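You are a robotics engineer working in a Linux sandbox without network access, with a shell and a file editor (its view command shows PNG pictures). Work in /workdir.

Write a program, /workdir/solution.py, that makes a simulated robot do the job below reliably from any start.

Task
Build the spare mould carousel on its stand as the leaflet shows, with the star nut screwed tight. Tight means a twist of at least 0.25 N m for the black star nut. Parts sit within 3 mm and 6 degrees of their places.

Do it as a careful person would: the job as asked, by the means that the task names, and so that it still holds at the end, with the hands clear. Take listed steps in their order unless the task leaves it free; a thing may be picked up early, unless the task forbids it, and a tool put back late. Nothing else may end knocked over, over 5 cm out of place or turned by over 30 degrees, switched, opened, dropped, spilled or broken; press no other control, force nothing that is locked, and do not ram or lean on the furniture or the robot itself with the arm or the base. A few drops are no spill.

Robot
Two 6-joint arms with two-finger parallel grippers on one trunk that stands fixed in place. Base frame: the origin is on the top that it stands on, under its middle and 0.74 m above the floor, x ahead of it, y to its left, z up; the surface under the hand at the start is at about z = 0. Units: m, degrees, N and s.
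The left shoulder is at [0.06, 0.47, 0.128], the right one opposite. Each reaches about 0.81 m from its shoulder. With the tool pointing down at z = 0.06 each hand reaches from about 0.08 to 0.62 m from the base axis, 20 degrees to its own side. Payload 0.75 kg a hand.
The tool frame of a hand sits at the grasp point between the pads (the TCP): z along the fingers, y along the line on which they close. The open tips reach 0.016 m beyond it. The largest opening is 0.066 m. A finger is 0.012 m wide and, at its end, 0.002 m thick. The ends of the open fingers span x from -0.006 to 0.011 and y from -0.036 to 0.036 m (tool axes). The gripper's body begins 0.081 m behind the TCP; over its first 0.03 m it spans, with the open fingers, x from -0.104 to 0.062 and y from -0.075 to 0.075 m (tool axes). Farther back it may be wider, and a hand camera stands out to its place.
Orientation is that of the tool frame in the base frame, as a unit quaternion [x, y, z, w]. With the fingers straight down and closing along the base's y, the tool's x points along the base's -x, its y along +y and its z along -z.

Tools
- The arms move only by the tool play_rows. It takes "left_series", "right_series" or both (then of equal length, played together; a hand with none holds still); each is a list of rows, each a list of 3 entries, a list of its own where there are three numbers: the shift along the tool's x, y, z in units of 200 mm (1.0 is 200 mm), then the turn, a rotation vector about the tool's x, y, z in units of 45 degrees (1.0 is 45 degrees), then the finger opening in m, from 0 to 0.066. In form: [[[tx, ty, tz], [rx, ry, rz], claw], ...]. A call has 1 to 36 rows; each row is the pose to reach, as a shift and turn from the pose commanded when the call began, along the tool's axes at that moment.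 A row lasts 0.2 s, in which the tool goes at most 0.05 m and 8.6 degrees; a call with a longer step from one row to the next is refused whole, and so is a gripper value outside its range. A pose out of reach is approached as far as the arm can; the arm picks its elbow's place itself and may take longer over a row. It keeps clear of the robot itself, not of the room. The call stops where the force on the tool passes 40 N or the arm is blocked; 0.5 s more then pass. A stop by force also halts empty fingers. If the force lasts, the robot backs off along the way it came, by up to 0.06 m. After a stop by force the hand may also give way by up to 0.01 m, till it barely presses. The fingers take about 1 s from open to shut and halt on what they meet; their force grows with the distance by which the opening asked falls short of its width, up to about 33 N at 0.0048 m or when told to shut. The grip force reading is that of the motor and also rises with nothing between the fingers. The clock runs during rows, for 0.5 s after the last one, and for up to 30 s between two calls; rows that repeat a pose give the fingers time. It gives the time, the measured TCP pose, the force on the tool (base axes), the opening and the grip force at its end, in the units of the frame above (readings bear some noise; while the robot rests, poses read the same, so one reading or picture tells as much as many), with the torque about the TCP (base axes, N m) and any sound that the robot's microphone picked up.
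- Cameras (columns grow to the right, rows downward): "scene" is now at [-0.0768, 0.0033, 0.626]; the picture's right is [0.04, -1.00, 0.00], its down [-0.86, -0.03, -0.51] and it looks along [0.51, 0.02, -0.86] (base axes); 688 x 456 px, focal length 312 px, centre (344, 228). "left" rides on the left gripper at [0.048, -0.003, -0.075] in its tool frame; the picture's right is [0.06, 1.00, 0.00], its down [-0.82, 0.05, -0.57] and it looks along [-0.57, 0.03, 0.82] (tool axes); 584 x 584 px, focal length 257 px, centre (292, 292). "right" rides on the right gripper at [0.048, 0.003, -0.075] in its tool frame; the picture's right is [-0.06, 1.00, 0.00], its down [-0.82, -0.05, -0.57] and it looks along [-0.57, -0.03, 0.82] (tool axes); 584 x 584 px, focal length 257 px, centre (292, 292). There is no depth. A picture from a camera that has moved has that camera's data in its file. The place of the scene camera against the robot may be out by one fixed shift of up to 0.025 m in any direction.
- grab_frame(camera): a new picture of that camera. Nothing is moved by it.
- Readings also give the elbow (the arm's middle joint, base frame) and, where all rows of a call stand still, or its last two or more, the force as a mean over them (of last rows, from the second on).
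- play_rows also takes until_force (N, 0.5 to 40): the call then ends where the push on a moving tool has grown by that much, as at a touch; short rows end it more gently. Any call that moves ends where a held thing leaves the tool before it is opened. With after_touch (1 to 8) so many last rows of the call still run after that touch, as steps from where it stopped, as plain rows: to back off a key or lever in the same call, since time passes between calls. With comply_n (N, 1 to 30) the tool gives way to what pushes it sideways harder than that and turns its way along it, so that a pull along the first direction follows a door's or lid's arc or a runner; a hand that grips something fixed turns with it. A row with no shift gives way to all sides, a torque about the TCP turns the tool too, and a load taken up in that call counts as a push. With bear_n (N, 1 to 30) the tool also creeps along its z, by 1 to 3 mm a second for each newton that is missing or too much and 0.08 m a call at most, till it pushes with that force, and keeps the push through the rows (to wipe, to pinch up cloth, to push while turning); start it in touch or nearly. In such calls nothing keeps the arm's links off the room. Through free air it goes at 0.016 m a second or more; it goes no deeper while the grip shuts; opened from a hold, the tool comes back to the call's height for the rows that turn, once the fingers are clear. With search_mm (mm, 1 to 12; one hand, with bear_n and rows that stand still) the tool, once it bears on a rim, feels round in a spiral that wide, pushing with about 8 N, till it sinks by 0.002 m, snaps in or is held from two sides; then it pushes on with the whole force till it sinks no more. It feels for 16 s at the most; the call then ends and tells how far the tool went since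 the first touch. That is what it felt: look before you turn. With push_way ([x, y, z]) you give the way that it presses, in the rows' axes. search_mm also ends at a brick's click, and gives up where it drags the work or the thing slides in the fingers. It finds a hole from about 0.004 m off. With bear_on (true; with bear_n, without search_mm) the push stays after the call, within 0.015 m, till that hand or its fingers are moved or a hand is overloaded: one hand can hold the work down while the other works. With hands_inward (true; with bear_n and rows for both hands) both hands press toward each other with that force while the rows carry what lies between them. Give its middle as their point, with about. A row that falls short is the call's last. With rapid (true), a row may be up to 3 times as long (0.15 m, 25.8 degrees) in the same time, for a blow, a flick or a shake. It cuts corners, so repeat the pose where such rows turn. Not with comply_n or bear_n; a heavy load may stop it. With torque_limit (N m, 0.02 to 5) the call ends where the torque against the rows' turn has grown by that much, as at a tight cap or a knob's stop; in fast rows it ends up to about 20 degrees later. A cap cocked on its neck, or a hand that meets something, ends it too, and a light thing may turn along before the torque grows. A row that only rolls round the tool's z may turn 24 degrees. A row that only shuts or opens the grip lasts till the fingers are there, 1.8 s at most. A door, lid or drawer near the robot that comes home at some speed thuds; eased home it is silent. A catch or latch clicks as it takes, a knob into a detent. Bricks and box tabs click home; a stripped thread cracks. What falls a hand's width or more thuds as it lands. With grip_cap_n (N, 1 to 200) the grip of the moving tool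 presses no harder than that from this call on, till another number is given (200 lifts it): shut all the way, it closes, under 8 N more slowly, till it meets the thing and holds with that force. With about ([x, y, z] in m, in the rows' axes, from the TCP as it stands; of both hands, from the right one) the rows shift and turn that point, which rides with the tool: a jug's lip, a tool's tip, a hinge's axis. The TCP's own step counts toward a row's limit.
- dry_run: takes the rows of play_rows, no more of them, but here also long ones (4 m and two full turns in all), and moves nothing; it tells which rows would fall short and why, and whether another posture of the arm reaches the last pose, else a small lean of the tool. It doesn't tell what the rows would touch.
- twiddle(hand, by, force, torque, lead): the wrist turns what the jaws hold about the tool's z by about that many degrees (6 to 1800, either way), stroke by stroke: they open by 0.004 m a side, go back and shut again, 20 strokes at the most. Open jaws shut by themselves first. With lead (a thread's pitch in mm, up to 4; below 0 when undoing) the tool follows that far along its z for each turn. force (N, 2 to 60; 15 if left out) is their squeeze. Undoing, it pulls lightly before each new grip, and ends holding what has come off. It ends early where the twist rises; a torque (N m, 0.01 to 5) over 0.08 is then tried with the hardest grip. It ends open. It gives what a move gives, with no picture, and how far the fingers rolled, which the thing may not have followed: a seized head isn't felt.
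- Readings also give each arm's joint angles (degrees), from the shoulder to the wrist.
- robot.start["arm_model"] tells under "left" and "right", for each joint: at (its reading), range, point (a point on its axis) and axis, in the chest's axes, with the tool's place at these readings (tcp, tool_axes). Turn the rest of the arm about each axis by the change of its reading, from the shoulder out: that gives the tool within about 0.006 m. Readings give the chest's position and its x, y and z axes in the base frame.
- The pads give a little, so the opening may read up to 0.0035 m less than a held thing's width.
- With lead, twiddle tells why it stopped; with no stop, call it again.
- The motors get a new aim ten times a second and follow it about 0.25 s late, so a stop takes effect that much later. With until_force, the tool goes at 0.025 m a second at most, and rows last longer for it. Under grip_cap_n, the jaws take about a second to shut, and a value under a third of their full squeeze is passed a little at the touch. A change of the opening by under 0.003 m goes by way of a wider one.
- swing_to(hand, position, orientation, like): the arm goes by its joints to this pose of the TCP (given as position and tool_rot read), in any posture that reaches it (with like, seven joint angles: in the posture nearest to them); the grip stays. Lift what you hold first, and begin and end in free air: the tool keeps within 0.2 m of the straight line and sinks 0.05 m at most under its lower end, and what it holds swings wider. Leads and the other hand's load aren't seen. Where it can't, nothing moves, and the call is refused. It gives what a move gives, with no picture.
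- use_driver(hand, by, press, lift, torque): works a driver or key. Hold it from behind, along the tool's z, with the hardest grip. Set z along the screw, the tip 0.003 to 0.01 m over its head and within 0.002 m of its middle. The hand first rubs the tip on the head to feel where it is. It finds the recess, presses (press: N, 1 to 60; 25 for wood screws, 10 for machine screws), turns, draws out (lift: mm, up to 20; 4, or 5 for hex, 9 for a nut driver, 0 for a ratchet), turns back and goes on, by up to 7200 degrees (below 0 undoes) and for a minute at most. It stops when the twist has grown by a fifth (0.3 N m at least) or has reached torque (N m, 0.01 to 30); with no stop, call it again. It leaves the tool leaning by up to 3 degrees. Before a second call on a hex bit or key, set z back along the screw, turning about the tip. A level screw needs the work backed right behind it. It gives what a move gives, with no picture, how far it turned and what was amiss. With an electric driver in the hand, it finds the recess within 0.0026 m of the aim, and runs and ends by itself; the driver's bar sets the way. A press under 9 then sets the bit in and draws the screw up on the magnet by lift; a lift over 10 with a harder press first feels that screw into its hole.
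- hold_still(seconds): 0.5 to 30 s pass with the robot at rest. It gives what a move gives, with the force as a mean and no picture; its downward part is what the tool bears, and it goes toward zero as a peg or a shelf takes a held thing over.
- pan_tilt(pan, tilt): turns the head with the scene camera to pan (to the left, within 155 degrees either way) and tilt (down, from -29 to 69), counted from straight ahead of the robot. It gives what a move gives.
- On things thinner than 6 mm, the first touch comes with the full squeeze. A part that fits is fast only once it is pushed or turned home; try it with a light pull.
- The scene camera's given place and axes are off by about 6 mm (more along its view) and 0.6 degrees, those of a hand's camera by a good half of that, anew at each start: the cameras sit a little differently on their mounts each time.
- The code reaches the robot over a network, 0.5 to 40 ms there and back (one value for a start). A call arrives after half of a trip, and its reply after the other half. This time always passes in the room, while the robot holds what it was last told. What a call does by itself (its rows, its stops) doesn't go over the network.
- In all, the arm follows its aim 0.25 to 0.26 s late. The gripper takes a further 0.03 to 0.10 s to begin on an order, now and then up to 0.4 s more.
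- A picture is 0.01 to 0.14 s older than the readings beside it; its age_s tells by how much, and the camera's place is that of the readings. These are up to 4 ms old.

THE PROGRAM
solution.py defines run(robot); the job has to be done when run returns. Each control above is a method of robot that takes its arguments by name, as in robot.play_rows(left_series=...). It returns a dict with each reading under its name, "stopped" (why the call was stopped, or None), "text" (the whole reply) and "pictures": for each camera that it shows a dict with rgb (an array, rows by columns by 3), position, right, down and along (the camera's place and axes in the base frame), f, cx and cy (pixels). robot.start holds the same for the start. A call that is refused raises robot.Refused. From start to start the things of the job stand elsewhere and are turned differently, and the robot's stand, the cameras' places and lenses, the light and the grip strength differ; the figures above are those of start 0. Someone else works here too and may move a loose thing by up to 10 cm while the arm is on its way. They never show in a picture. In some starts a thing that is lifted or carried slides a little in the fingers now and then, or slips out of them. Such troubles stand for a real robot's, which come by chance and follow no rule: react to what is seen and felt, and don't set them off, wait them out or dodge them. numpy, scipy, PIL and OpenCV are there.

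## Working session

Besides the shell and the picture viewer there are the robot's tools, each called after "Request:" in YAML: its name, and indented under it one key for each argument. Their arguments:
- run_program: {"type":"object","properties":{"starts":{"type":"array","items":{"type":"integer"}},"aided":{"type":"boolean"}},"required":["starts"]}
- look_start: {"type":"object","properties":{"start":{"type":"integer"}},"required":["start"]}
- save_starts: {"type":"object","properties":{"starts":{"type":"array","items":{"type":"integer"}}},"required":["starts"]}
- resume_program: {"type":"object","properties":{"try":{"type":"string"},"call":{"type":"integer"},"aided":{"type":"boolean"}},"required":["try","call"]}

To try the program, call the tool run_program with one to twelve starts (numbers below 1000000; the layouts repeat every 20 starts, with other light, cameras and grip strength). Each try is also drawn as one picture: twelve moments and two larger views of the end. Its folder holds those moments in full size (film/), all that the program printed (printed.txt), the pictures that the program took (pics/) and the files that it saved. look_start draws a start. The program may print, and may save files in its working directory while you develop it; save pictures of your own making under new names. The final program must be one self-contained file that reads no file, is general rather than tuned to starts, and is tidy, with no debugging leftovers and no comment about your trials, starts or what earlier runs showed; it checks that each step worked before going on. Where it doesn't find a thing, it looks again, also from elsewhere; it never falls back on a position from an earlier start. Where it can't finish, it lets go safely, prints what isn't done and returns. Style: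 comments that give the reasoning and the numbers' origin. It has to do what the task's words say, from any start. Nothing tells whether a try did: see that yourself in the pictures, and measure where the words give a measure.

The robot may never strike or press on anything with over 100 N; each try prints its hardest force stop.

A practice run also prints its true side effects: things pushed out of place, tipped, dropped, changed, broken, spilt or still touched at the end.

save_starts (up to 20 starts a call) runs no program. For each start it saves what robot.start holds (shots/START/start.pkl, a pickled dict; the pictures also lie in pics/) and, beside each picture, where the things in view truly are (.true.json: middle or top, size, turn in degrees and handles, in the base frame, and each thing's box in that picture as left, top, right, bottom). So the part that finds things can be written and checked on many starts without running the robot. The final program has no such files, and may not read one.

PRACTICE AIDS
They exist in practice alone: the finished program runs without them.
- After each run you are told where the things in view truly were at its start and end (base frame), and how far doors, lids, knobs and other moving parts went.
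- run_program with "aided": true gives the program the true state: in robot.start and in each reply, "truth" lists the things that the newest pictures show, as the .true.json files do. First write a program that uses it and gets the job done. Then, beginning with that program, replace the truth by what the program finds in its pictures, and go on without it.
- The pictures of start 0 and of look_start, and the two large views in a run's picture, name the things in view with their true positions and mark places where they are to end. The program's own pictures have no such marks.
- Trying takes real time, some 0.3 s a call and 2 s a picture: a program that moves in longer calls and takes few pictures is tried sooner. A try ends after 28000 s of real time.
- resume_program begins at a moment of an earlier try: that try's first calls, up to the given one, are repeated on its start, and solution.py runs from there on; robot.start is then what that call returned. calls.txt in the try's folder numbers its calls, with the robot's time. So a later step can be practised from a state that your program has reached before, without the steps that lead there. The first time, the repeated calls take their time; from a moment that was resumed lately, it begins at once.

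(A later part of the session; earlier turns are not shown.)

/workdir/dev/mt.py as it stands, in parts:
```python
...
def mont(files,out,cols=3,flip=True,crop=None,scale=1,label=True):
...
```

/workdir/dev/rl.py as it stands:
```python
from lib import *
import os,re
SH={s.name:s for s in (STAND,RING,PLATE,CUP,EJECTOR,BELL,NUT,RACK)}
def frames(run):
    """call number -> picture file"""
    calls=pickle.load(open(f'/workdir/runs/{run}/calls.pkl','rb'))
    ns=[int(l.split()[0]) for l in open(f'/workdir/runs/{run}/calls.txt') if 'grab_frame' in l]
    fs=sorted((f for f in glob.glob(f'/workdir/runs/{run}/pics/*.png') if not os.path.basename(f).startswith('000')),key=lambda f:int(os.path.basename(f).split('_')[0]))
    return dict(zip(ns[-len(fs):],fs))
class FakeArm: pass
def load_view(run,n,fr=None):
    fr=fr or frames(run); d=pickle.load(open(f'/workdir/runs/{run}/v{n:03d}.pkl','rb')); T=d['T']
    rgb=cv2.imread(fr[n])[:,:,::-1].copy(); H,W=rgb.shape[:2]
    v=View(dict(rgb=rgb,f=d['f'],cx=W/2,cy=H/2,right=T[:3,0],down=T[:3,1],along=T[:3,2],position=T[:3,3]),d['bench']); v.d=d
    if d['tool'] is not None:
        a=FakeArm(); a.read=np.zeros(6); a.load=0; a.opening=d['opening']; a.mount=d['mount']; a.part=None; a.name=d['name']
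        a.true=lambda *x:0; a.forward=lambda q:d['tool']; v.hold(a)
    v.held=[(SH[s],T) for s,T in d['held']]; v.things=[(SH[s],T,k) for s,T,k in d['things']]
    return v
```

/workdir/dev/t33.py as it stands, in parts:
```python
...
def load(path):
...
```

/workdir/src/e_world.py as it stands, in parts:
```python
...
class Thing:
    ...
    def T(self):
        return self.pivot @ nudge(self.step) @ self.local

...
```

```bash
cd /workdir/runs && for s in 115 85 90; do echo "== $s"; grep -E 'PLAN|TROUBLE|SEARCH|STRUCK|placed F|MISS [a-z]* [1-9][0-9]|>>|tight|nut \[a|cpu|REFUSED' 021_start$s/log.txt | grep -v 'torque_limit.: 0.' | cut -c1-130 | uniq -f1; done;  for s in 118 104 89; do grep -E 'TROUBLE|SEARCH|STRUCK|MISS [a-z]* [1-9][0-9]|tight|nut \[a|cpu|REFUSED' 021_start$s/log.txt | cut -c1-130; done; awk '$1>=255 && $1<=292' 021_start115/log.txt | cut -c1-170
```

```text
== 115
 26 PLAN ejector [ 0.44 -0.08  0.01] right tilt 90 cost 6.118 [ 0.28 -0.31  0.  ]
 42 PLAN ejector [ 0.24 -0.03  0.02] right tilt 55 cost 5.83 [ 0.19 -0.18  0.  ]
 56 PLAN thrust ring [0.44 0.14 0.01] left tilt 25 cost 4.775 final
 72 PLAN index plate [0.23 0.18 0.02] left tilt 15 cost 0.3449 final
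 95 PLAN cup mould [ 0.16 -0.06  0.02] left tilt 15 cost 0.2326 final
113 PLAN cup mould [ 0.36 -0.15  0.02] right tilt 15 cost 0.5328 final
129 PLAN cup mould [ 0.03 -0.2   0.02] right tilt 15 cost 0.473 final
147 PLAN cup mould [ 0.62 -0.31  0.02] right tilt 15 cost 0.5936 final
167 PLAN cup mould [ 0.21 -0.48  0.02] right tilt -15 cost 4.716 final
183 PLAN ejector [ 0.12 -0.33  0.01] right tilt 45 cost 2.633 final
200 placed False [0. 0. 0. 0. 0. 0.]
204 PLAN ejector [ 0.22 -0.18  0.01] right tilt 35 cost 2.922 final
222 PLAN ejector [ 0.28 -0.28  0.01] right tilt 65 cost 3.173 final
238 placed False [0. 0. 0. 0. 0. 0.]
240 PLAN ejector [ 0.35 -0.44  0.01] right tilt 45 cost 6.244 final
256 PLAN ejector [ 0.48 -0.28  0.01] right tilt -55 cost 7.873 final
274 placed False [ 0.  0.  0.  0.  0. -0.]
274 SEARCH ['ejector']
281 TROUBLE there is no way to take the ejector
310 cpu 218.2 time 838.2
== 85
 28 PLAN cup mould [0.42 0.09 0.02] left tilt 15 cost 0.814 [0.52 0.36 0.  ]
 37    >> play_rows {} stopped in row 11 (left hand): the held thing left the tool; the commanded pose is now the measured one | l
 37 TROUBLE the cup mould has slipped out of the fingers
 39 SEARCH ['cup mould']
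 93 PLAN ejector [ 0.42 -0.04  0.01] right tilt 90 cost 6.025 [ 0.3  -0.18  0.  ]
110 PLAN thrust ring [0.53 0.27 0.01] left tilt 25 cost 4.476 final
113 TROUBLE the thrust ring is not where it was
113 SEARCH ['cup mould', 'thrust ring']
165 PLAN thrust ring [0.63 0.27 0.01] left tilt 25 cost 4.92 final
195 PLAN index plate [0.31 0.29 0.02] left tilt 0 cost 0.2445 final
217 PLAN cup mould [0.19 0.1  0.02] left tilt 15 cost 0.2637 final
231 PLAN cup mould [ 0.23 -0.1   0.02] left tilt 15 cost 0.2919 final
240    >> play_rows {} stopped in row 9 (left hand): the held thing left the tool; the commanded pose is now the measured one | le
240 TROUBLE the cup mould has slipped out of the fingers
242 SEARCH ['cup mould']
253 PLAN cup mould [ 0.26 -0.21  0.02] right tilt 15 cost 0.2708 final
271 PLAN cup mould [ 0.21 -0.4   0.02] right tilt -15 cost 0.8145 final
291 PLAN cup mould [0.49 0.2  0.03] left tilt 60 cost 2.561 final
307 PLAN cup mould [ 0.17 -0.11  0.03] right tilt 60 cost 5.549 [ 0.2 -0.1  0. ]
323 PLAN cup mould [ 0.2  -0.1   0.02] left tilt 15 cost 1.087 final
340 PLAN ejector [ 0.32 -0.16  0.01] right tilt 65 cost 3.494 final
360 placed False [0. 0. 0. 0. 0. 0.]
362 PLAN ejector [ 0.4  -0.39  0.01] right tilt 65 cost 3.852 final
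380 placed False [0. 0. 0. 0. 0. 0.]
383 PLAN ejector [ 0.13 -0.19  0.01] right tilt 65 cost 4.675 final
407 placed False [ 0.  0.  0. -0.  0.  0.]
411 PLAN ejector [ 0.19 -0.    0.01] left tilt 65 cost 4.867 final
429 placed False [ 0.  0.  0.  0. -0. -0.]
431 PLAN ejector [ 0.54 -0.37  0.01] right tilt 65 cost 6.325 final
452 placed False [ 0.  0.  0.  0. -0.  0.]
456 PLAN clamp bell [ 0.4  -0.21  0.02] right tilt 30 cost 2.045 final
473 PLAN star nut [0.49 0.45 0.01] left tilt 0 cost 4.3 final
529 tight True 15.05 2.684
532 nut [array([-0.48, -0.54,  1.49])]
535 cpu 386.8 time 1569
== 90
 29 PLAN cup mould [0.44 0.02 0.02] left tilt 15 cost 0.9162 [ 0.2 -0.1  0. ]
 45 PLAN cup mould [ 0.27 -0.04  0.02] right tilt 15 cost 0.7685 [ 0.54 -0.26  0.  ]
 58 PLAN thrust ring [0.56 0.44 0.01] left tilt 25 cost 4.917 final
 75 PLAN index plate [0.24 0.2  0.02] left tilt 0 cost 0.2496 final
 95 PLAN cup mould [ 0.2  -0.1   0.02] left tilt 15 cost 0.2432 final
116 PLAN cup mould [ 0.17 -0.01  0.02] left tilt 15 cost 0.2434 final
130 PLAN cup mould [ 0.54 -0.26  0.02] right tilt 15 cost 0.5102 final
146 PLAN cup mould [ 0.12 -0.16  0.02] left tilt 30 cost 0.8136 final
164 PLAN cup mould [ 0.28 -0.13  0.02] left tilt 30 cost 1.061 final
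182 PLAN ejector [ 0.29 -0.24  0.01] right tilt 55 cost 3.224 final
199 placed False [0. 0. 0. 0. 0. 0.]
202 PLAN ejector [ 0.43 -0.1   0.01] right tilt 45 cost 4.411 final
221 PLAN ejector [ 0.4  -0.38  0.01] right tilt 65 cost 5.652 final
237 placed False [0. 0. 0. 0. 0. 0.]
240 PLAN ejector [ 0.49 -0.36  0.01] right tilt 65 cost 6.113 final
243 TROUBLE there is no room at the ejector
243 PLAN ejector [ 0.23 -0.4   0.01] right tilt 65 cost 7.786 final
262 placed False [ 0.  0.  0.  0.  0. -0.]
264 PLAN ejector [ 0.48 -0.35  0.01] right tilt 90 cost 6.259 [ 0.25 -0.2   0.  ]
278 PLAN ejector [ 0.28 -0.2   0.01] right tilt 55 cost 2.942 final
294 placed False [0. 0. 0. 0. 0. 0.]
297 PLAN clamp bell [ 0.41 -0.2   0.02] right tilt 30 cost 2.145 final
315 PLAN star nut [0.44 0.28 0.01] left tilt 0 cost 0.5609 final
374 tight True 23.31 0.8277
377 nut [array([-0.05, -0.78,  1.61])]
380 cpu 173.7 time 988
 28 SEARCH ['ejector']
401 tight True 18.59 0.4498
404 nut [array([-0.17, -0.12,  0.91])]
407 cpu 178.6 time 1004
 32 TROUBLE the cup mould is not where it was
 32 SEARCH ['cup mould']
418 tight True 11.31 0.1319
421 nut [array([-0.09, -0.09,  1.09])]
424 cpu 213.6 time 1089
117    MISS left 10.01 load 0.06
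278 SEARCH ['ejector']
436 tight True 22.24 1.396
439 nut [array([-0.67, -0.75,  1.39])]
442 cpu 212.4 time 1130
256   look right step [ 0.02  0.09 -0.08 -0.14 -0.1  -0.47] mo9/2 mo9/1 mo9/1 mo10/1 mo9/1 ej10/0 | map 16
256 placed True [-0.02  0.03  0.09  0.35  0.3   0.12]
256 PLAN ejector [ 0.48 -0.28  0.01] right tilt -55 cost 7.873 final
259   look right step [-0.01  0.    0.03  0.02 -0.24  0.14] ra9/1 be8/1 ej8/1 | map 16
259 pick ejector moved [0.21 0.03 0.3 ] room 0.9142
263 at [-1.02 -0.37  1.27]
264 grip 0.0313
267 held (0.96, 0.38, array([ 0.05,  0.46, -0.02,  0.41,  0.3 , -1.14]))
267   look right step [ 0.03 -0.    0.07 -0.09  0.05 -0.  ] mo9/1 mo9/1 ej10/0 | map 15
270 sinks 42 [-0.27 -0.34 40.91]
271 sinks 37 [-1.4  -0.69 36.73]
274   look right step [-0.05  0.   -0.03  0.14  0.45 -0.01] mo9/1 mo9/1 ej10/2 | map 15
274 placed False [ 0.  0.  0.  0.  0. -0.]
274 SEARCH ['ejector']
277   look right step [ 0.03  0.1  -0.29  0.21 -0.16 -0.09] pl10/0 mo8/4 mo9/2 mo8/2 mo9/1 mo9/1 ej10/0 ej9/1 ej10/1 ej10/0 ej6/0 | map 16
279   look right step [ 0.01  0.05 -0.16 -0.08 -0.22 -0.18] pl9/1 mo9/3 mo9/1 mo9/2 mo9/2 mo9/1 ej10/1 ej6/2 | map 16
281   look right step [ 0.02  0.16 -0.13 -0.31 -0.05 -0.06] pl9/1 mo9/2 mo9/1 mo9/3 mo9/1 ej7/3 | map 16
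281 TROUBLE there is no way to take the ejector
284   look right step [-0.04  0.1  -0.23  0.32  0.2   0.06] mo9/4 mo9/1 mo9/3 ej9/2 ej9/0 ej6/2 | map 16
284 TROUBLE there is no way to take the ejector
287   look right step [-0.02  0.09 -0.25 -0.37 -0.37  0.13] pl9/1 mo9/2 mo9/1 mo9/2 mo9/2 mo9/1 ej9/3 | map 16
287 TROUBLE there is no way to take the ejector
289   look right step [-0.02  0.09 -0.13 -0.51 -0.09 -0.03] pl9/1 mo9/1 mo9/1 mo9/1 mo8/1 | map 16
289 TROUBLE there is no way to take the ejector
291   look right step [-0.02  0.14 -0.28 -0.02 -0.04  0.21] pl10/1 mo9/2 mo9/1 mo9/2 mo9/2 ej8/1 ej9/1 ej7/1 | map 16
291 TROUBLE there is no way to take the ejector
```

```bash
cd /workdir/dev && cat > t50.py <<'E'
from t33 import *
np.set_printoptions(precision=2,suppress=True)
R='021_start115'
for n in(274,277,279,281,284,287,291,302):
    try: d=pickle.load(open(f'/workdir/runs/{R}/v{n}.pkl','rb'))
    except Exception: continue
    print(n,d['T'][:3,3],[(T[:3,3].round(3).tolist(),T[:3,2].round(2).tolist(),s) for k,T,s in d['things'] if k=='ejector'][-1:])
mont([f'/workdir/runs/{R}/o{n}.jpg' for n in(274,277,279,281,284,287)],'/workdir/view/a.png',3,crop=(130,130,450,450),scale=1.4)
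E
python3 t50.py
```

```text
274 [ 0.31 -0.06  0.26] [([0.266, 0.038, 0.027], [0.0, -0.0, 1.0], False)]
277 [ 0.27 -0.05  0.28] [([0.296, -0.015, 0.04], [-0.56, -0.43, 0.71], True)]
279 [ 0.23 -0.09  0.25] [([0.294, -0.017, 0.041], [-0.53, -0.41, 0.75], True)]
281 [ 0.19 -0.16  0.22] [([0.295, -0.016, 0.041], [-0.54, -0.42, 0.73], True)]
284 [ 0.28 -0.03  0.22] [([0.291, -0.019, 0.038], [-0.49, -0.38, 0.79], True)]
287 [ 0.23 -0.1   0.22] [([0.289, -0.019, 0.036], [-0.43, -0.38, 0.82], True)]
291 [ 0.27 -0.04  0.22] [([0.288, -0.019, 0.036], [-0.43, -0.37, 0.82], True)]
```

View /workdir/view/a.png

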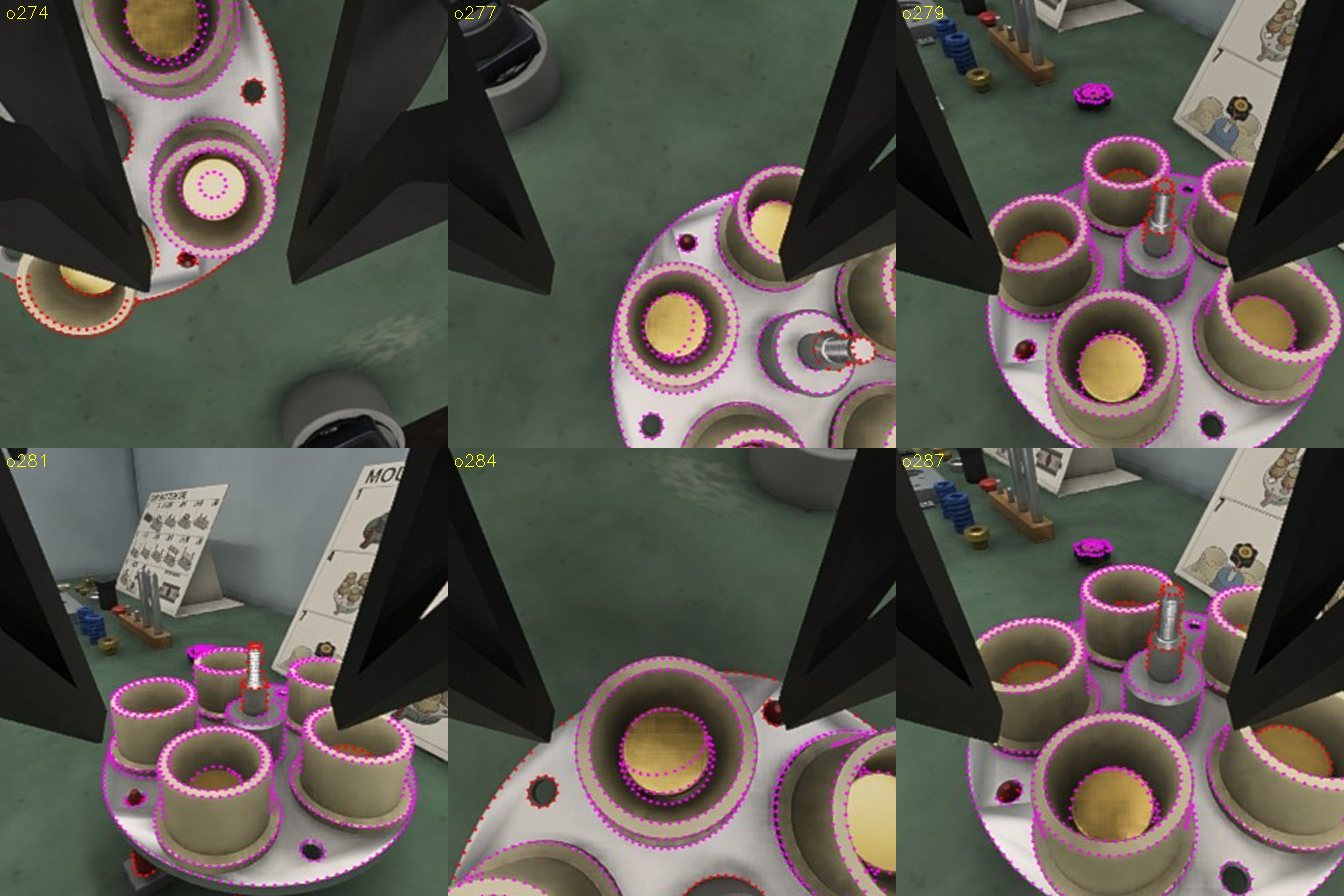

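```bash
cd /workdir && wc -l src/* && cat src/a_head.py src/b_shapes.py src/c_view.py
```

```text
   115 src/a_head.py
   170 src/b_shapes.py
   307 src/c_view.py
   230 src/d_arm.py
   393 src/e_world.py
   202 src/f_plan.py
   635 src/g_job.py
  2052 total
"""Build the mould carousel on its stand, in the order of the leaflet.

    thrust ring on the post -> index plate on the post, one small hole on the red pin -> five cup moulds in the
    plate -> five ejectors in the cups, stem down -> clamp bell on the post -> star nut, screwed tight

The arms are soft and their readings are off by millimetres and degrees, so the work is led by the hand cameras:
  * Every part is a body of revolution of known size. Its outline is fitted to the edges in a picture.
  * The same sightings calibrate the arms' joints and the cameras' mounts.
  * Grasps and ways are searched for reach and clearance among the parts and whatever else stands on the bench.
  * Each part is measured again in the fingers before it is set, and looked at after it is let go.

Units are m, degrees and N, unless a name or a comment says mm. Poses are 4 x 4 matrices in the robot's base frame.
"""
import cv2
import numpy as np
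from scipy import ndimage, sparse
from scipy.spatial.transform import Rotation

MM = 1e-3
UP = np.array([0.0, 0.0, 1.0])


class Trouble(Exception):
    """A step did not work out; the caller may try it another way."""


# ---------------------------------------------------------------------------------------------------------------------
# Poses
# ---------------------------------------------------------------------------------------------------------------------

def pose(rot=None, at=None):
    """A pose, or a stack of poses, from rotation matrices and places."""
    rot = np.eye(3) if rot is None else np.asarray(rot, float)
    at = np.zeros(3) if at is None else np.asarray(at, float)
    out = np.zeros(np.broadcast_shapes(rot.shape[:-2], at.shape[:-1]) + (4, 4))
    out[..., :3, :3], out[..., :3, 3], out[..., 3, 3] = rot, at, 1
    return out


def shift(x=0.0, y=0.0, z=0.0):
    return pose(at=np.stack(np.broadcast_arrays(x, y, z), -1))


def turn(axis, degrees):
    """The turn about 'x', 'y' or 'z' as a pose, or a stack of them."""
    a = np.radians(degrees)
    k = 'xyz'.index(axis)
    i, j = (k + 1) % 3, (k + 2) % 3
    out = np.zeros(np.shape(a) + (4, 4))
    out[..., k, k] = out[..., 3, 3] = 1
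    out[..., i, i] = out[..., j, j] = np.cos(a)
    out[..., j, i], out[..., i, j] = np.sin(a), -np.sin(a)
    return out


def inverse(T):
    back = np.swapaxes(T[..., :3, :3], -1, -2)
    return pose(back, -(back @ T[..., :3, 3:])[..., 0])


def pointing(yaw=0.0, pitch=0.0):
    """The tool's turn with the fingers down, tipped by pitch towards the heading yaw; its camera looks that way too."""
    return turn('z', yaw) @ turn('y', 180 - np.asarray(pitch))


def carry(T, points):
    """The points (n x 3) as a pose, or each of a stack of poses, places them."""
    return points @ np.swapaxes(T[..., :3, :3], -1, -2) + T[..., None, :3, 3]


def nudge(step):
    """The pose of a small step: a rotation vector (radians), then a shift."""
    return pose(Rotation.from_rotvec(step[..., :3]).as_matrix(), step[..., 3:])


def step_of(T):
    return np.concatenate([Rotation.from_matrix(T[..., :3, :3]).as_rotvec(), T[..., :3, 3]], -1)


def length(v):
    return np.linalg.norm(v, axis=-1)


def angle(a, b):
    return np.degrees(np.arctan2(length(np.cross(a, b)), np.sum(a * b, -1)))


def heading(v):
    return np.degrees(np.arctan2(v[..., 1], v[..., 0]))


def wrap(degrees, period=360):
    return (degrees + period / 2) % period - period / 2


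def circle(radius, count, z=0.0, first=0.0):
    a = np.radians(first + 360 * np.arange(count) / count)
    return np.stack([radius * np.cos(a), radius * np.sin(a), np.full(count, z)], 1)


def lattice(*axes):
    return np.stack(np.meshgrid(*axes, indexing='ij'), -1).reshape(-1, len(axes))


def span(reach, step):
    """Even steps from -reach to reach, with 0 among them."""
    n = int(round(reach / step))
    return np.arange(-n, n + 1) * step


def aligned(T, axis):
    """The pose turned the shortest way till its z lies along the axis."""
    across = np.cross(T[:3, 2], axis)
    rot = Rotation.from_rotvec(across / max(length(across), 1e-12) * np.radians(angle(T[:3, 2], axis)))
    return pose(rot.as_matrix() @ T[:3, :3], T[:3, 3])


# ---------------------------------------------------------------------------------------------------------------------
# The shapes of the things. Their sizes (mm) were measured by fitting these models to close pictures from many sides.
# ---------------------------------------------------------------------------------------------------------------------

class Shape:
    """A thing made of tubes along its z, with z = 0 at the end that faces down in the finished carousel.

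    tubes: (colour, inner radius, outer radius, bottom, top[, x, y])   its matter
    rims:  (radius, z[, x, y])                                         circles that show as edges
    walls: (radius, bottom, top[, x, y])                               cylinders whose sides show as edges
    holes: (radius, x, y)                                              holes through all the tubes
    mark:  (colour, radius, x, y, z)                                   a patch of colour by which it is found
    rests: the ways in which it may lie on the bench, each as a stack of poses all round
    period: the turn after which it looks the same, 0 for a round thing
    shade: how far edges of brightness count beside edges of colour; highlights make false ones on polished metal
    """

    def __init__(self, name, tubes, rims, mark, walls=(), holes=(), rests=(), upright=True, period=0, shade=1.0):
        def table(rows, width):
            return np.array([tuple(r) + (0,) * (width - len(r)) for r in rows], float).reshape(-1, width) * MM

        self.name, self.period, self.shade = name, period, shade
        self.mark = mark[0], mark[1] * MM, np.array(mark[2:]) * MM
        self.rests = [turn('z', np.arange(0, period or 1, 6))] * upright + list(rests)
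        self.tubes = table([t[1:] for t in tubes], 6)
        self.rims, self.walls, self.holes = table(rims, 4), table(walls, 5), table(holes, 3)
        self.height = self.tubes[:, 3].max()
        self.radius = (self.tubes[:, 1] + length(self.tubes[:, 4:])).max()
        self.middle = np.array([0, 0, self.height / 2])
        self.reach = np.hypot(self.radius, self.height / 2)
        skin, colours = [], []
        for (colour, *_), (inner, outer, low, high, x, y) in zip(tubes, self.tubes):
            rings = [(inner + (outer - inner) * k, z) for k in (0.3, 0.7) for z in (low, high)]
            rings += [(outer, z) for z in np.linspace(low, high, int((high - low) / 0.01) + 3)[1:-1]]
            points = np.vstack([circle(r, 6 + int(r / 0.003), z) + [x, y, 0] for r, z in rings])
            points = points[(self.distance(points) > -0.3 * MM) & ~self.in_hole(points, -2 * MM)]
            skin.append(points)
            colours += [colour] * len(points)
        self.skin, self.colours = np.vstack(skin), np.array(colours)
        self.hull = np.vstack([circle(r, 8 + int(r / 0.002), z) + [x, y, 0] for _, r, low, high, x, y in self.tubes
                               for z in np.linspace(low, high, int((high - low) / 0.012) + 2)])
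        self.blocks = np.array([np.vstack([circle(r, 20, z) + [x, y, 0] for z in (low, high)])
                                for _, r, low, high, x, y in self.tubes])

    def in_hole(self, points, margin=0.0):
        return (length(points[:, None, :2] - self.holes[:, 1:]) < self.holes[:, 0] - margin).any(1)

    def distance(self, points):
        """From each point to the thing, below 0 inside it."""
        out = np.inf
        for inner, outer, low, high, x, y in self.tubes:
            r = np.hypot(points[..., 0] - x, points[..., 1] - y)
            across = np.maximum(r - outer, inner - r) if inner else r - outer
            along = np.maximum(low - points[..., 2], points[..., 2] - high)
            out = np.minimum(out, np.hypot(np.maximum(across, 0), np.maximum(along, 0))
                             + np.minimum(np.maximum(across, along), 0))
        return out

    def hides(self, points, eye, margin=0.4 * MM):
        """Which points lie behind the thing, seen from the eye. The margin keeps its own edges in sight."""
        ray = eye - points
        rise = np.where(abs(ray[:, 2]) < 1e-9, 1e-9, ray[:, 2])
        hidden = np.zeros(len(points), bool)
        for inner, outer, low, high, x, y in self.tubes:
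            a, b = np.sort(np.clip([(low + margin - points[:, 2]) / rise, (high - margin - points[:, 2]) / rise], 0, 1), 0)
            foot, run = points[:, :2] - [x, y], ray[:, :2]
            nearest = np.clip(-(foot * run).sum(1) / ((run * run).sum(1) + 1e-12), a, b)
            ra, rb, rn = (length(foot + t[:, None] * run) for t in (a, b, nearest))
            hit = (b > a) & (rn < outer - margin) & (np.maximum(ra, rb) > inner + (margin if inner else 0))
            if len(self.holes):
                hit &= ~(self.in_hole(points + a[:, None] * ray, -margin) & self.in_hole(points + b[:, None] * ray, -margin))
            hidden |= hit
        return hidden

    def outline(self, eye, pitch):
        """Points on its edges, about a pitch apart, and the edges' directions there; hidden ones are among them."""
        points, ways = [], []
        for r, z, x, y in self.rims:
            ring = circle(1, int(np.clip(2 * np.pi * r / pitch, 10, 150)))
            points.append(ring * r + [x, y, z])
            ways.append(np.cross(UP, ring))
        for r, low, high, x, y in self.walls:
            n = int(np.clip((high - low) / pitch, 2, 40))
            aside = np.arccos(min(1, r / max(np.hypot(eye[0] - x, eye[1] - y), 1e-9)))
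            for a in np.arctan2(eye[1] - y, eye[0] - x) + np.array([aside, -aside]):
                points.append(lattice([x + r * np.cos(a)], [y + r * np.sin(a)], low + (high - low) * (np.arange(n) + 0.5) / n))
                ways.append(np.tile(UP, (n, 1)))
        return np.vstack(points), np.vstack(ways)


class Bar:
    """A box that stands on the bench. It answers to the same questions as a Shape."""
    period, shade = 180, 0.5

    def __init__(self, name, colour, size):
        self.name, self.rests = name, [turn('z', np.arange(0, 180, 4))]
        self.half = np.array(size) * MM / 2
        self.height, self.radius, self.middle = 2 * self.half[2], length(self.half[:2]), self.half * UP
        self.reach, self.mark = length(self.half), (colour, self.half[0], self.middle)
        self.skin = lattice(np.linspace(-0.95, 0.95, 24), [-0.6, 0.6], [1]) * self.half + self.middle
        self.colours = np.array([colour] * len(self.skin))
        self.hull = lattice(np.linspace(-1, 1, 24), [-1, 1], [-1, 1]) * self.half + self.middle
        self.blocks = np.array([self.hull[4 * k:4 * k + 8] for k in range(23)])

    def distance(self, points):
        out = abs(points - self.middle) - self.half
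        return length(np.maximum(out, 0)) + np.minimum(out.max(-1), 0)

    def hides(self, points, eye, margin=0.4 * MM):
        ray = eye - points
        ray = np.where(abs(ray) < 1e-9, 1e-9, ray)
        a, b = np.sort([(self.middle + s * (self.half - margin) - points) / ray for s in (-1, 1)], 0)
        return np.maximum(a.max(1), 0) < np.minimum(b.min(1), 1)

    def outline(self, eye, pitch):
        points, ways = [], []
        for k in range(3):
            n = int(np.clip(2 * self.half[k] / pitch, 3, 50))
            axes = [(2 * np.arange(n) + 1) / n - 1 if i == k else [-1, 1] for i in range(3)]
            points.append(lattice(*axes) * self.half + self.middle)
            ways.append(np.tile(np.eye(3)[k], (4 * n, 1)))
        return np.vstack(points), np.vstack(ways)


def lying(tilt, height, lift):
    """Resting poses all round: the axis leans by tilt, and its point at this height is lift (mm) over the bench."""
    return shift(z=lift * MM) @ turn('z', np.arange(0, 360, 15)) @ turn('y', tilt) @ shift(z=-height * MM)


def overturned(height):
    return shift(z=np.array([height * MM])) @ turn('y', 180)


CUP_SEATS = circle(66.2, 5)[:, :2]            # the plate's large holes
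PIN_SEATS = circle(85.4, 5, first=36)[:, :2]  # its small holes; the stand's pin is as far from the post, on its -x
PIN = tuple(PIN_SEATS[2])
LOBES = circle(15.35, 6)[:, :2]

STAND = Shape('stand',
              tubes=[('grey', 0, 61.5, 0, 11), ('grey', 0, 27.8, 11, 49.6), ('grey', 0, 8, 49.6, 117), ('', 0, 4.8, 117, 142),
                     ('red', 0, 6.9, 10, 57.2, *PIN), ('red', 0, 3.9, 57, 73, *PIN), ('', 0, 13, 0, 11, *PIN),
                     ('', 0, 13, 0, 11, -68, 0)],
              rims=[(62, 0), (62, 8.9), (27.9, 11.9), (25.8, 49.8), (8, 50.2), (8, 117), (4, 142), (6.9, 57.2, *PIN),
                    (6.9, 11.5, *PIN)],
              walls=[(27.9, 12, 49), (8, 50, 117), (4.8, 122, 141), (6.9, 12, 57, *PIN), (3.9, 57, 68, *PIN)],
              mark=('red', 9, *PIN, 40), period=360)
RING = Shape('thrust ring', tubes=[('brass', 8.4, 24.7, 0, 10)], rims=[(24.7, 10), (9.5, 10), (24.8, 0.3), (8.45, 1.3)],
             mark=('yellow', 25, 0, 0, 8), shade=0.5)
PLATE = Shape('index plate', tubes=[('grey', 8, 100, 0, 6.9), ('grey', 8, 20, 6.9, 37)],
              rims=[(99.9, 6.9), (18.05, 37), (8.3, 37), (20, 6.9)] + [(19.5, 6.9, *c) for c in CUP_SEATS]
              + [(5.8, 6.9, *c) for c in PIN_SEATS],
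              walls=[(20, 7, 36)], holes=[(19.5, *c) for c in CUP_SEATS] + [(5.8, *c) for c in PIN_SEATS],
              mark=('grey', 100, 0, 0, 7), period=72)
CUP = Shape('cup mould', tubes=[('cream', 4, 18, 0, 7), ('cream', 4, 33, 7.3, 12.5), ('cream', 4, 27.7, 12.5, 17),
                                ('cream', 23.1, 27.7, 17, 47)],
            rims=[(27.1, 47), (23.1, 47), (33, 12.5), (33, 7.5), (17.8, 17), (6.9, 17), (18, 0)],
            walls=[(28, 13, 46)], mark=('cream', 33, 0, 0, 24), rests=[overturned(47), lying(99, 23.5, 31)])
EJECTOR = Shape('ejector', tubes=[('steel', 0, 3.9, 0, 51), ('brass', 0, 16.2, 51, 60)],
                rims=[(15.9, 60), (16.2, 50.9)], walls=[(16.4, 52, 59), (3.9, 5, 51)], mark=('yellow', 14, 0, 0, 55.5),
                rests=[lying(76.3, 55.5, 16.8), lying(90, 55.5, 16.2), lying(17, 55.5, 53), overturned(60)],
                upright=False, shade=0.06)
BELL = Shape('clamp bell', tubes=[('blue', 21, 36.6, 0, 5.3), ('blue', 21, 27, 5.3, 38), ('blue', 8.4, 27, 38, 49.6)],
             rims=[(27, 49.6), (8.4, 49.6), (36.6, 5.3), (36.6, 0), (27, 5.3), (21, 0)], walls=[(27, 5.3, 49.6)],
             mark=('blue', 33, 0, 0, 25), rests=[overturned(49.6), lying(102, 25, 31.5)])
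NUT = Shape('star nut', tubes=[('brass', 6, 13, 0, 20), ('black', 13, 19.3, 3.5, 18.9)]
            + [('black', 0, 8.75, 3.5, 18.4, *c) for c in LOBES],
            rims=[(13, 20), (6.1, 18.9)] + [(8.75, 18.4, *c) for c in LOBES], mark=('yellow', 13, 0, 0, 20), period=60)
< truncated lines 294-341 >
... > 0.33) & (red > 0.24 - 0.4 * blue) & (red < 0.8) & (blue < 0.02),
            'red': (red > 0.62) & (blue > -0.15),
            'blue': (blue > 0.3) & (red < 0.12),
            'black': (light < -0.35) & (np.hypot(red, blue) > 0.09) & (abs(blue - 0.1) < 0.2) & (red < 0.45),
        }
        self.colour['brass'] = self.colour['yellow'] | (rgb.max(2) > 235)  # mirroring the lamp, it glares white
        # A thin polished stem blurs with what is behind it.
        self.colour['steel'] = ndimage.binary_dilation((np.hypot(red - 0.17, blue - 0.165) < 0.115) & (light > -0.6))
        # Brightness, green against purple, yellow against blue: grey things and highlights show only in the first.
        r, g, b = np.moveaxis(rgb / np.exp(self.bench + [0.18, 0, 0.16]).astype(np.float32), 2, 0) * 85
        self.planes = np.dstack([(r + g + b) / 1.7, 2.2 * g - 1.1 * (r + b), 1.1 * (r - b)])
        self.grains = {}

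    def hold(self, arm):
        """Note that the camera rides on this arm, and blank what its fingers cover."""
        self.arm, self.joints, self.load, self.opening = arm, arm.read.copy(), arm.load, arm.opening
        self.place()
        if arm.part:
            self.held = [(arm.part, self.tool @ arm.in_hand)]
        mask = np.zeros(self.rgb.shape[:2], np.uint8)
        for side in (1, -1):
            corners = [[(x, side * (self.opening / 2 + y), z) for x in (x0, x1) for y in (y0, y1)]
                       for z, x0, x1, y0, y1 in FINGER]
            for lower, upper in zip(corners, corners[1:]):
                points = carry(inverse(arm.mount), np.array(lower + upper))
                points[:, 2] = np.maximum(points[:, 2], 4 * MM)
                cv2.fillConvexPoly(mask, cv2.convexHull(self.pixels(points).round().astype(np.int32)), 1)
        self.fingers = cv2.dilate(mask, np.ones((5, 5), np.uint8)) > 0

    def place(self):
        """Take the camera's pose from its arm's present calibration."""
        self.T = self.given @ nudge(self.step)
        if self.arm:
            self.T = self.arm.forward(self.arm.true(self.joints, self.load)) @ self.arm.mount @ nudge(self.step)
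            self.tool = self.T @ inverse(self.arm.mount)

    def fade(self):
        """Free the memory of the maps; the calibration needs only the camera's pose."""
        self.rgb = self.planes = self.colour = self.grains = self.fingers = None

    def pixels(self, points):
        """Of points in the camera's frame."""
        return points[..., :2] / np.maximum(points[..., 2:], 1e-3) * self.f + self.centre

    def project(self, points):
        return self.pixels(carry(inverse(self.T), points))

    def inside(self, uv, border=3):
        return ((uv > border) & (uv < self.size - 1 - border)).all(-1)

    def at(self, image, uv):
        u, v = np.moveaxis(np.clip(uv + 0.5, 0, self.size - 1).astype(int), -1, 0)
        return image[v, u]

    def shows(self, points, others=()):
        """Which points are in the picture and hidden neither by the fingers nor by the other things."""
        uv = self.project(points)
        covered = self.at(self.fingers, uv)
        if self.arm:  # the camera sits between the fingers, so they cannot hide what they hold
            covered &= abs(carry(inverse(self.tool), points)[:, 1]) > self.opening / 2 + 1.5 * MM
        good = self.inside(uv) & ~covered
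        for shape, T in others:
            back = inverse(T)
            good &= ~shape.hides(carry(back, points), carry(back, self.T[None, :3, 3])[0], -0.7 * MM)
        return good

    def edges(self, shape, T, pitch=3):
        """The edges that a thing turns to the camera. Those that run towards it blur into corners and are left out."""
        eye = (inverse(T) @ self.T)[:3, 3]
        points, ways = shape.outline(eye, pitch * length(eye - shape.middle) / self.f)
        keep = ~shape.hides(points, eye) & (abs(angle(ways, eye - points) - 90) < 65)
        return points[keep], ways[keep]

    def outline(self, shape, T, others=(), pitch=3):
        """The visible edge points of a thing (in its own frame), their pixels and the edges' normals there."""
        points, ways = self.edges(shape, T, pitch)
        keep = self.shows(carry(T, points), others)
        points, ways = points[keep], ways[keep]
        uv = self.project(carry(T, points))
        along = self.project(carry(T, points + 1e-4 * ways)) - uv
        return points, uv, along[:, ::-1] * [1, -1] / (length(along)[:, None] + 1e-12)

    def skin(self, shape, T, others=()):
        """The visible points of a thing's surface, and the colours that they should have."""
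        points = carry(T, shape.skin)
        keep = ~shape.hides(shape.skin, (inverse(T) @ self.T)[:3, 3]) & self.shows(points, others)
        return points[keep], shape.colours[keep]

    def cover(self, solids, grow):
        """For each pixel how far away the far side of the thing there is; 0 where there is none."""
        depths = np.zeros(self.rgb.shape[:2], np.float32)
        for shape, T in solids:
            for block in carry(inverse(self.T) @ T, shape.blocks.reshape(-1, 3)).reshape(shape.blocks.shape):
                if block[:, 2].min() > 0.01:
                    corners = cv2.convexHull(self.pixels(block).round().astype(np.int32))
                    cv2.fillConvexPoly(depths, corners, float(block[:, 2].max()))
        return cv2.dilate(depths, np.ones((2 * grow + 1,) * 2, np.uint8))

    def colour_match(self, uv, colours):
        """The share of pixels with the right colour; each of a thing's colours counts alike, however small its patch."""
        shares = [self.at(self.colour[c], uv[..., colours == c, :]).mean(-1) for c in sorted(set(colours) - {''})]
        return np.mean(shares, 0) if shares else np.zeros(uv.shape[:-2])

    def shade(self, shape, T):
        """Highlights mislead only from near by, where they stand apart from the true edges, and not under the hand."""
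        held = self.held and length(carry(inverse(self.tool) @ T, shape.middle[None])[0] - UP * 0.02) < 0.04
        return shape.shade if length(T[:3, 3] - self.T[:3, 3]) < 0.9 * MM * self.f and not held else max(shape.shade, 0.45)

    def grain(self, shade):
        """How clearly an edge runs at each pixel, as the cosine and sine of twice its normal's angle."""
        if shade not in self.grains:
            planes = self.planes * np.float32([shade, 1, 1])
            gx, gy = cv2.Sobel(planes, cv2.CV_32F, 1, 0) / 8, cv2.Sobel(planes, cv2.CV_32F, 0, 1) / 8
            xx, xy, yy = (cv2.GaussianBlur(m.sum(2), (0, 0), 1.0) for m in (gx * gx, gx * gy, gy * gy))
            self.grains[shade] = np.dstack([xx - yy, 2 * xy]) / (xx + yy + 10)[..., None]  # 10: above the noise
        return self.grains[shade]

    def edge_match(self, uv, normals, shade):
        double = np.stack([normals[:, 0] ** 2 - normals[:, 1] ** 2, 2 * normals[:, 0] * normals[:, 1]], 1)
        return (self.at(self.grain(shade), uv) * double).sum(-1).mean(-1)

    def profiles(self, uv, normals, reach):
        """The picture along each normal in half pixels, averaged over three pixels along the edge."""
        steps = span(reach + 1, 0.5)
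        total = 0
        for aside in (-1, 0, 1):
            at = ((uv + aside * normals[:, ::-1] * [1, -1])[:, None] + steps[:, None] * normals[:, None]).astype(np.float32)
            total = total + cv2.remap(self.planes, at[..., 0], at[..., 1], cv2.INTER_CUBIC, borderMode=cv2.BORDER_REPLICATE)
        return total / 3, steps


def peaks(slope, steps, reach):
    """For each row of slopes the place and the height of its best peak; strong and near ones are preferred."""
    left, mid, right = slope[:, :-2], slope[:, 1:-1], slope[:, 2:]
    merit = np.where((mid >= left) & (mid > right), np.sqrt(np.maximum(mid, 0)) * np.exp(-(steps[1:-1] / reach) ** 2), 0)
    i, j = np.arange(len(slope)), merit.argmax(1)
    a, b, c = left[i, j], mid[i, j], right[i, j]
    between = np.clip(0.25 * (a - c) / np.minimum(a - 2 * b + c, -1e-6), -0.25, 0.25)
    return steps[1:-1][j] + between, np.where(merit.max(1) > 0, b, 0)


class Sighting:
    """A thing's pose as one picture gives it.

    seen: the pose in the camera's frame, which stays true when the calibration changes
    root: turns a small step in the thing's own frame into multiples of the sighting's uncertainty
    edges, colours: the shares of its visible outline and surface that the picture bears out
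    shown: the share of its outline that is in sight
    """

    def __init__(self, view, shape, T, information, edges, colours, shown):
        self.view, self.shape, self.seen = view, shape, inverse(view.T) @ T
        self.edges, self.colours, self.shown, self.miss = edges, colours, shown, 0.0
        # However sharp the picture, the models are good to 0.2 degrees and 0.15 mm only.
        floor = np.diag(np.r_[np.radians([0.2] * 3), [0.15 * MM] * 3] ** 2)
        values, vectors = np.linalg.eigh(information @ np.linalg.inv(np.eye(6) + floor @ information))
        self.root = (vectors * np.sqrt(np.maximum(values, 0))).T
        self.merit, self.good = edges + 0.5 * colours, edges > 0.45 and colours > 0.3 and edges + colours > 1
        self.range = length(self.middle - view.T[:3, 3])

    @property
    def T(self):
        return self.view.T @ self.seen

    @property
    def middle(self):
        return carry(self.T, self.shape.middle[None])[0]


def best_shift(view, shape, T, shifts, others=()):
    """Of the shifted poses the one that agrees best with the picture's edges and colours, after its score."""
    points, _, normals = view.outline(shape, T, others, pitch=4)
    if len(points) < 10:
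        return -1.0, T
    skin, colours = view.skin(shape, T, others)
    score = view.edge_match(view.project(carry(T, points)[None] + shifts[:, None]), normals, view.shade(shape, T))
    score = score + 0.6 * view.colour_match(view.project(skin[None] + shifts[:, None]), colours)
    return score.max(), pose(at=shifts[score.argmax()]) @ T


def fit(view, shape, T, others=(), slack=(10, 10, 10, 0.02, 0.02, 0.02), about=None, reaches=(5, 3.5, 2.5, 2, 2)):
    """Move a pose till the thing's outline lies on the picture's edges; None if too little of it shows.

    slack is how far the pose may be out beforehand, in degrees and m along the axes of the pose 'about'.
    """
    about = pose(at=carry(T, shape.middle[None])[0]) if about is None else about
    prior = np.diag(1 / np.r_[np.radians(slack[:3]), slack[3:]] ** 2)
    local, moved = inverse(about) @ T, np.zeros(6)
    probes, shade = nudge(np.eye(6) * 1e-5), view.shade(shape, T)
    faint = min(3.5, 1.5 + 5 * shade)  # the least slope of an edge; the mat's own grain is mostly one of brightness
    for reach in reaches:
        points, uv, normals = view.outline(shape, T, others)
        if len(points) < 12:
            return None
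        profile, steps = view.profiles(uv, normals, reach)
        off, strength = peaks(length((profile[:, 2:] - profile[:, :-2]) * [shade, 1, 1]), steps[1:-1], reach)
        found, trust = uv + off[:, None] * normals, np.clip((strength / faint - 0.55) / 3, 0, 1)

        def misses(poses):
            return ((view.project(carry(poses, points)) - found) * normals).sum(-1)

        for _ in range(3):
            miss = misses(T)
            slope = ((misses(about @ nudge(moved + np.eye(6) * 1e-5) @ local) - miss) / 1e-5).T
            # Neighbouring points err alike, so each counts as if it were good to 1.5 px only.
            weight = trust / (1 + (miss / (0.25 * reach)) ** 2) / 1.5 ** 2
            moved -= np.linalg.solve(slope.T @ (slope * weight[:, None]) + prior, slope.T @ (weight * miss) + prior @ moved)
            T = about @ nudge(moved) @ local
    miss = misses(T)
    slope = ((misses(T @ probes) - miss) / 1e-5).T
    skin, colours = view.skin(shape, T, others)
    pixel = length(about[:3, 3] - view.T[:3, 3]) / view.f
    hits = (abs(miss) < max(1, 0.7 * MM / pixel)) & (strength > faint)  # the models leave out bevels of that size
    return Sighting(view, shape, T, slope.T @ (slope * weight[:, None]), hits.mean(),
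                    float(view.colour_match(view.project(skin), colours)), len(points) / len(view.edges(shape, T)[0]))


def best_fit(view, shape, starts, shifts, others=(), tries=3, allowed=lambda T: True, **limits):
    """The best sighting from among these poses, each with any of the shifts."""
    rough = sorted((best_shift(view, shape, T, shifts, others) for T in starts), key=lambda r: -r[0])
    fits = [fit(view, shape, T, others, **limits) for score, T in rough[:tries] if score > 0.15]
    return max((s for s in fits if s and allowed(s.T)), key=lambda s: s.merit, default=None)


def find_mount(view, arm):
    """The camera's true place on the gripper, from the edges of the dark fingers in its picture.

    The mount is off by about 2.5 mm and 0.25 degrees. That matters most, since each grasp is aimed from this camera.
    """
    tip_near, tip_far, root_far, root_near = np.array([(8.35, 0.47, 17.24), (-1.52, 0, 16.03), (-23.03, 6.05, -43.0),
                                                       (13.89, 14.4, -12.0)]) * MM + [0, arm.opening / 2, 0]
    points, ways, outward = [], [], []
    for a, b, shares, sign in ((tip_near, tip_far, np.linspace(0.25, 0.75, 4), 1), (tip_far, root_far, np.linspace(0.05, 0.85, 24), 1),
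                               (tip_near, root_near, np.linspace(0.08, 0.9, 20), -1)):
        for side in (1, -1):
            points.append((a + shares[:, None] * (b - a)) * [1, side, 1])
            ways.append(np.tile((b - a) * [1, side, 1], (len(shares), 1)))
            outward += [sign * side] * len(shares)
    points, ways, outward = np.vstack(points), np.vstack(ways), np.array(outward)[:, None]
    prior = np.diag(1 / np.r_[np.radians([0.25] * 3), [2.5 * MM] * 3] ** 2)
    step = np.zeros(6)

    def pixels(steps, of=points):
        return view.pixels(carry(inverse(arm.mount @ nudge(steps)), of))

    for reach in (40, 30, 20, 12, 8, 5, 4):
        uv = pixels(step)
        along = pixels(step, points + 1e-3 * ways) - uv
        normals = along[:, ::-1] * [-1, 1] * outward / length(along)[:, None]
        profile, steps = view.profiles(uv, normals, reach)
        light = profile[..., 0]
        dark = np.roll(light, 6, 1)[:, 1:-1] < 80  # 3 px inside the edge; the mat reads 134
        rise = light[:, 2:] - light[:, :-2]
        off, strength = peaks(np.minimum(rise, 17) * dark + 0.05 * rise, steps[1:-1], reach)
        found = uv + off[:, None] * normals
        for _ in range(3):
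            miss = ((pixels(step) - found) * normals).sum(1)
            slope = ((((pixels(step + np.eye(6) * 1e-5) - found) * normals).sum(-1) - miss) / 1e-5).T
            weight = np.clip(strength / 13, 0, 1) ** 2 / (1 + (miss / (0.15 * reach)) ** 2)
            step -= np.linalg.solve(slope.T @ (slope * weight[:, None]) + prior, slope.T @ (weight * miss) + prior @ step)
    return arm.mount @ nudge(step), np.mean((abs(miss) < 1) & (strength > 4))
```

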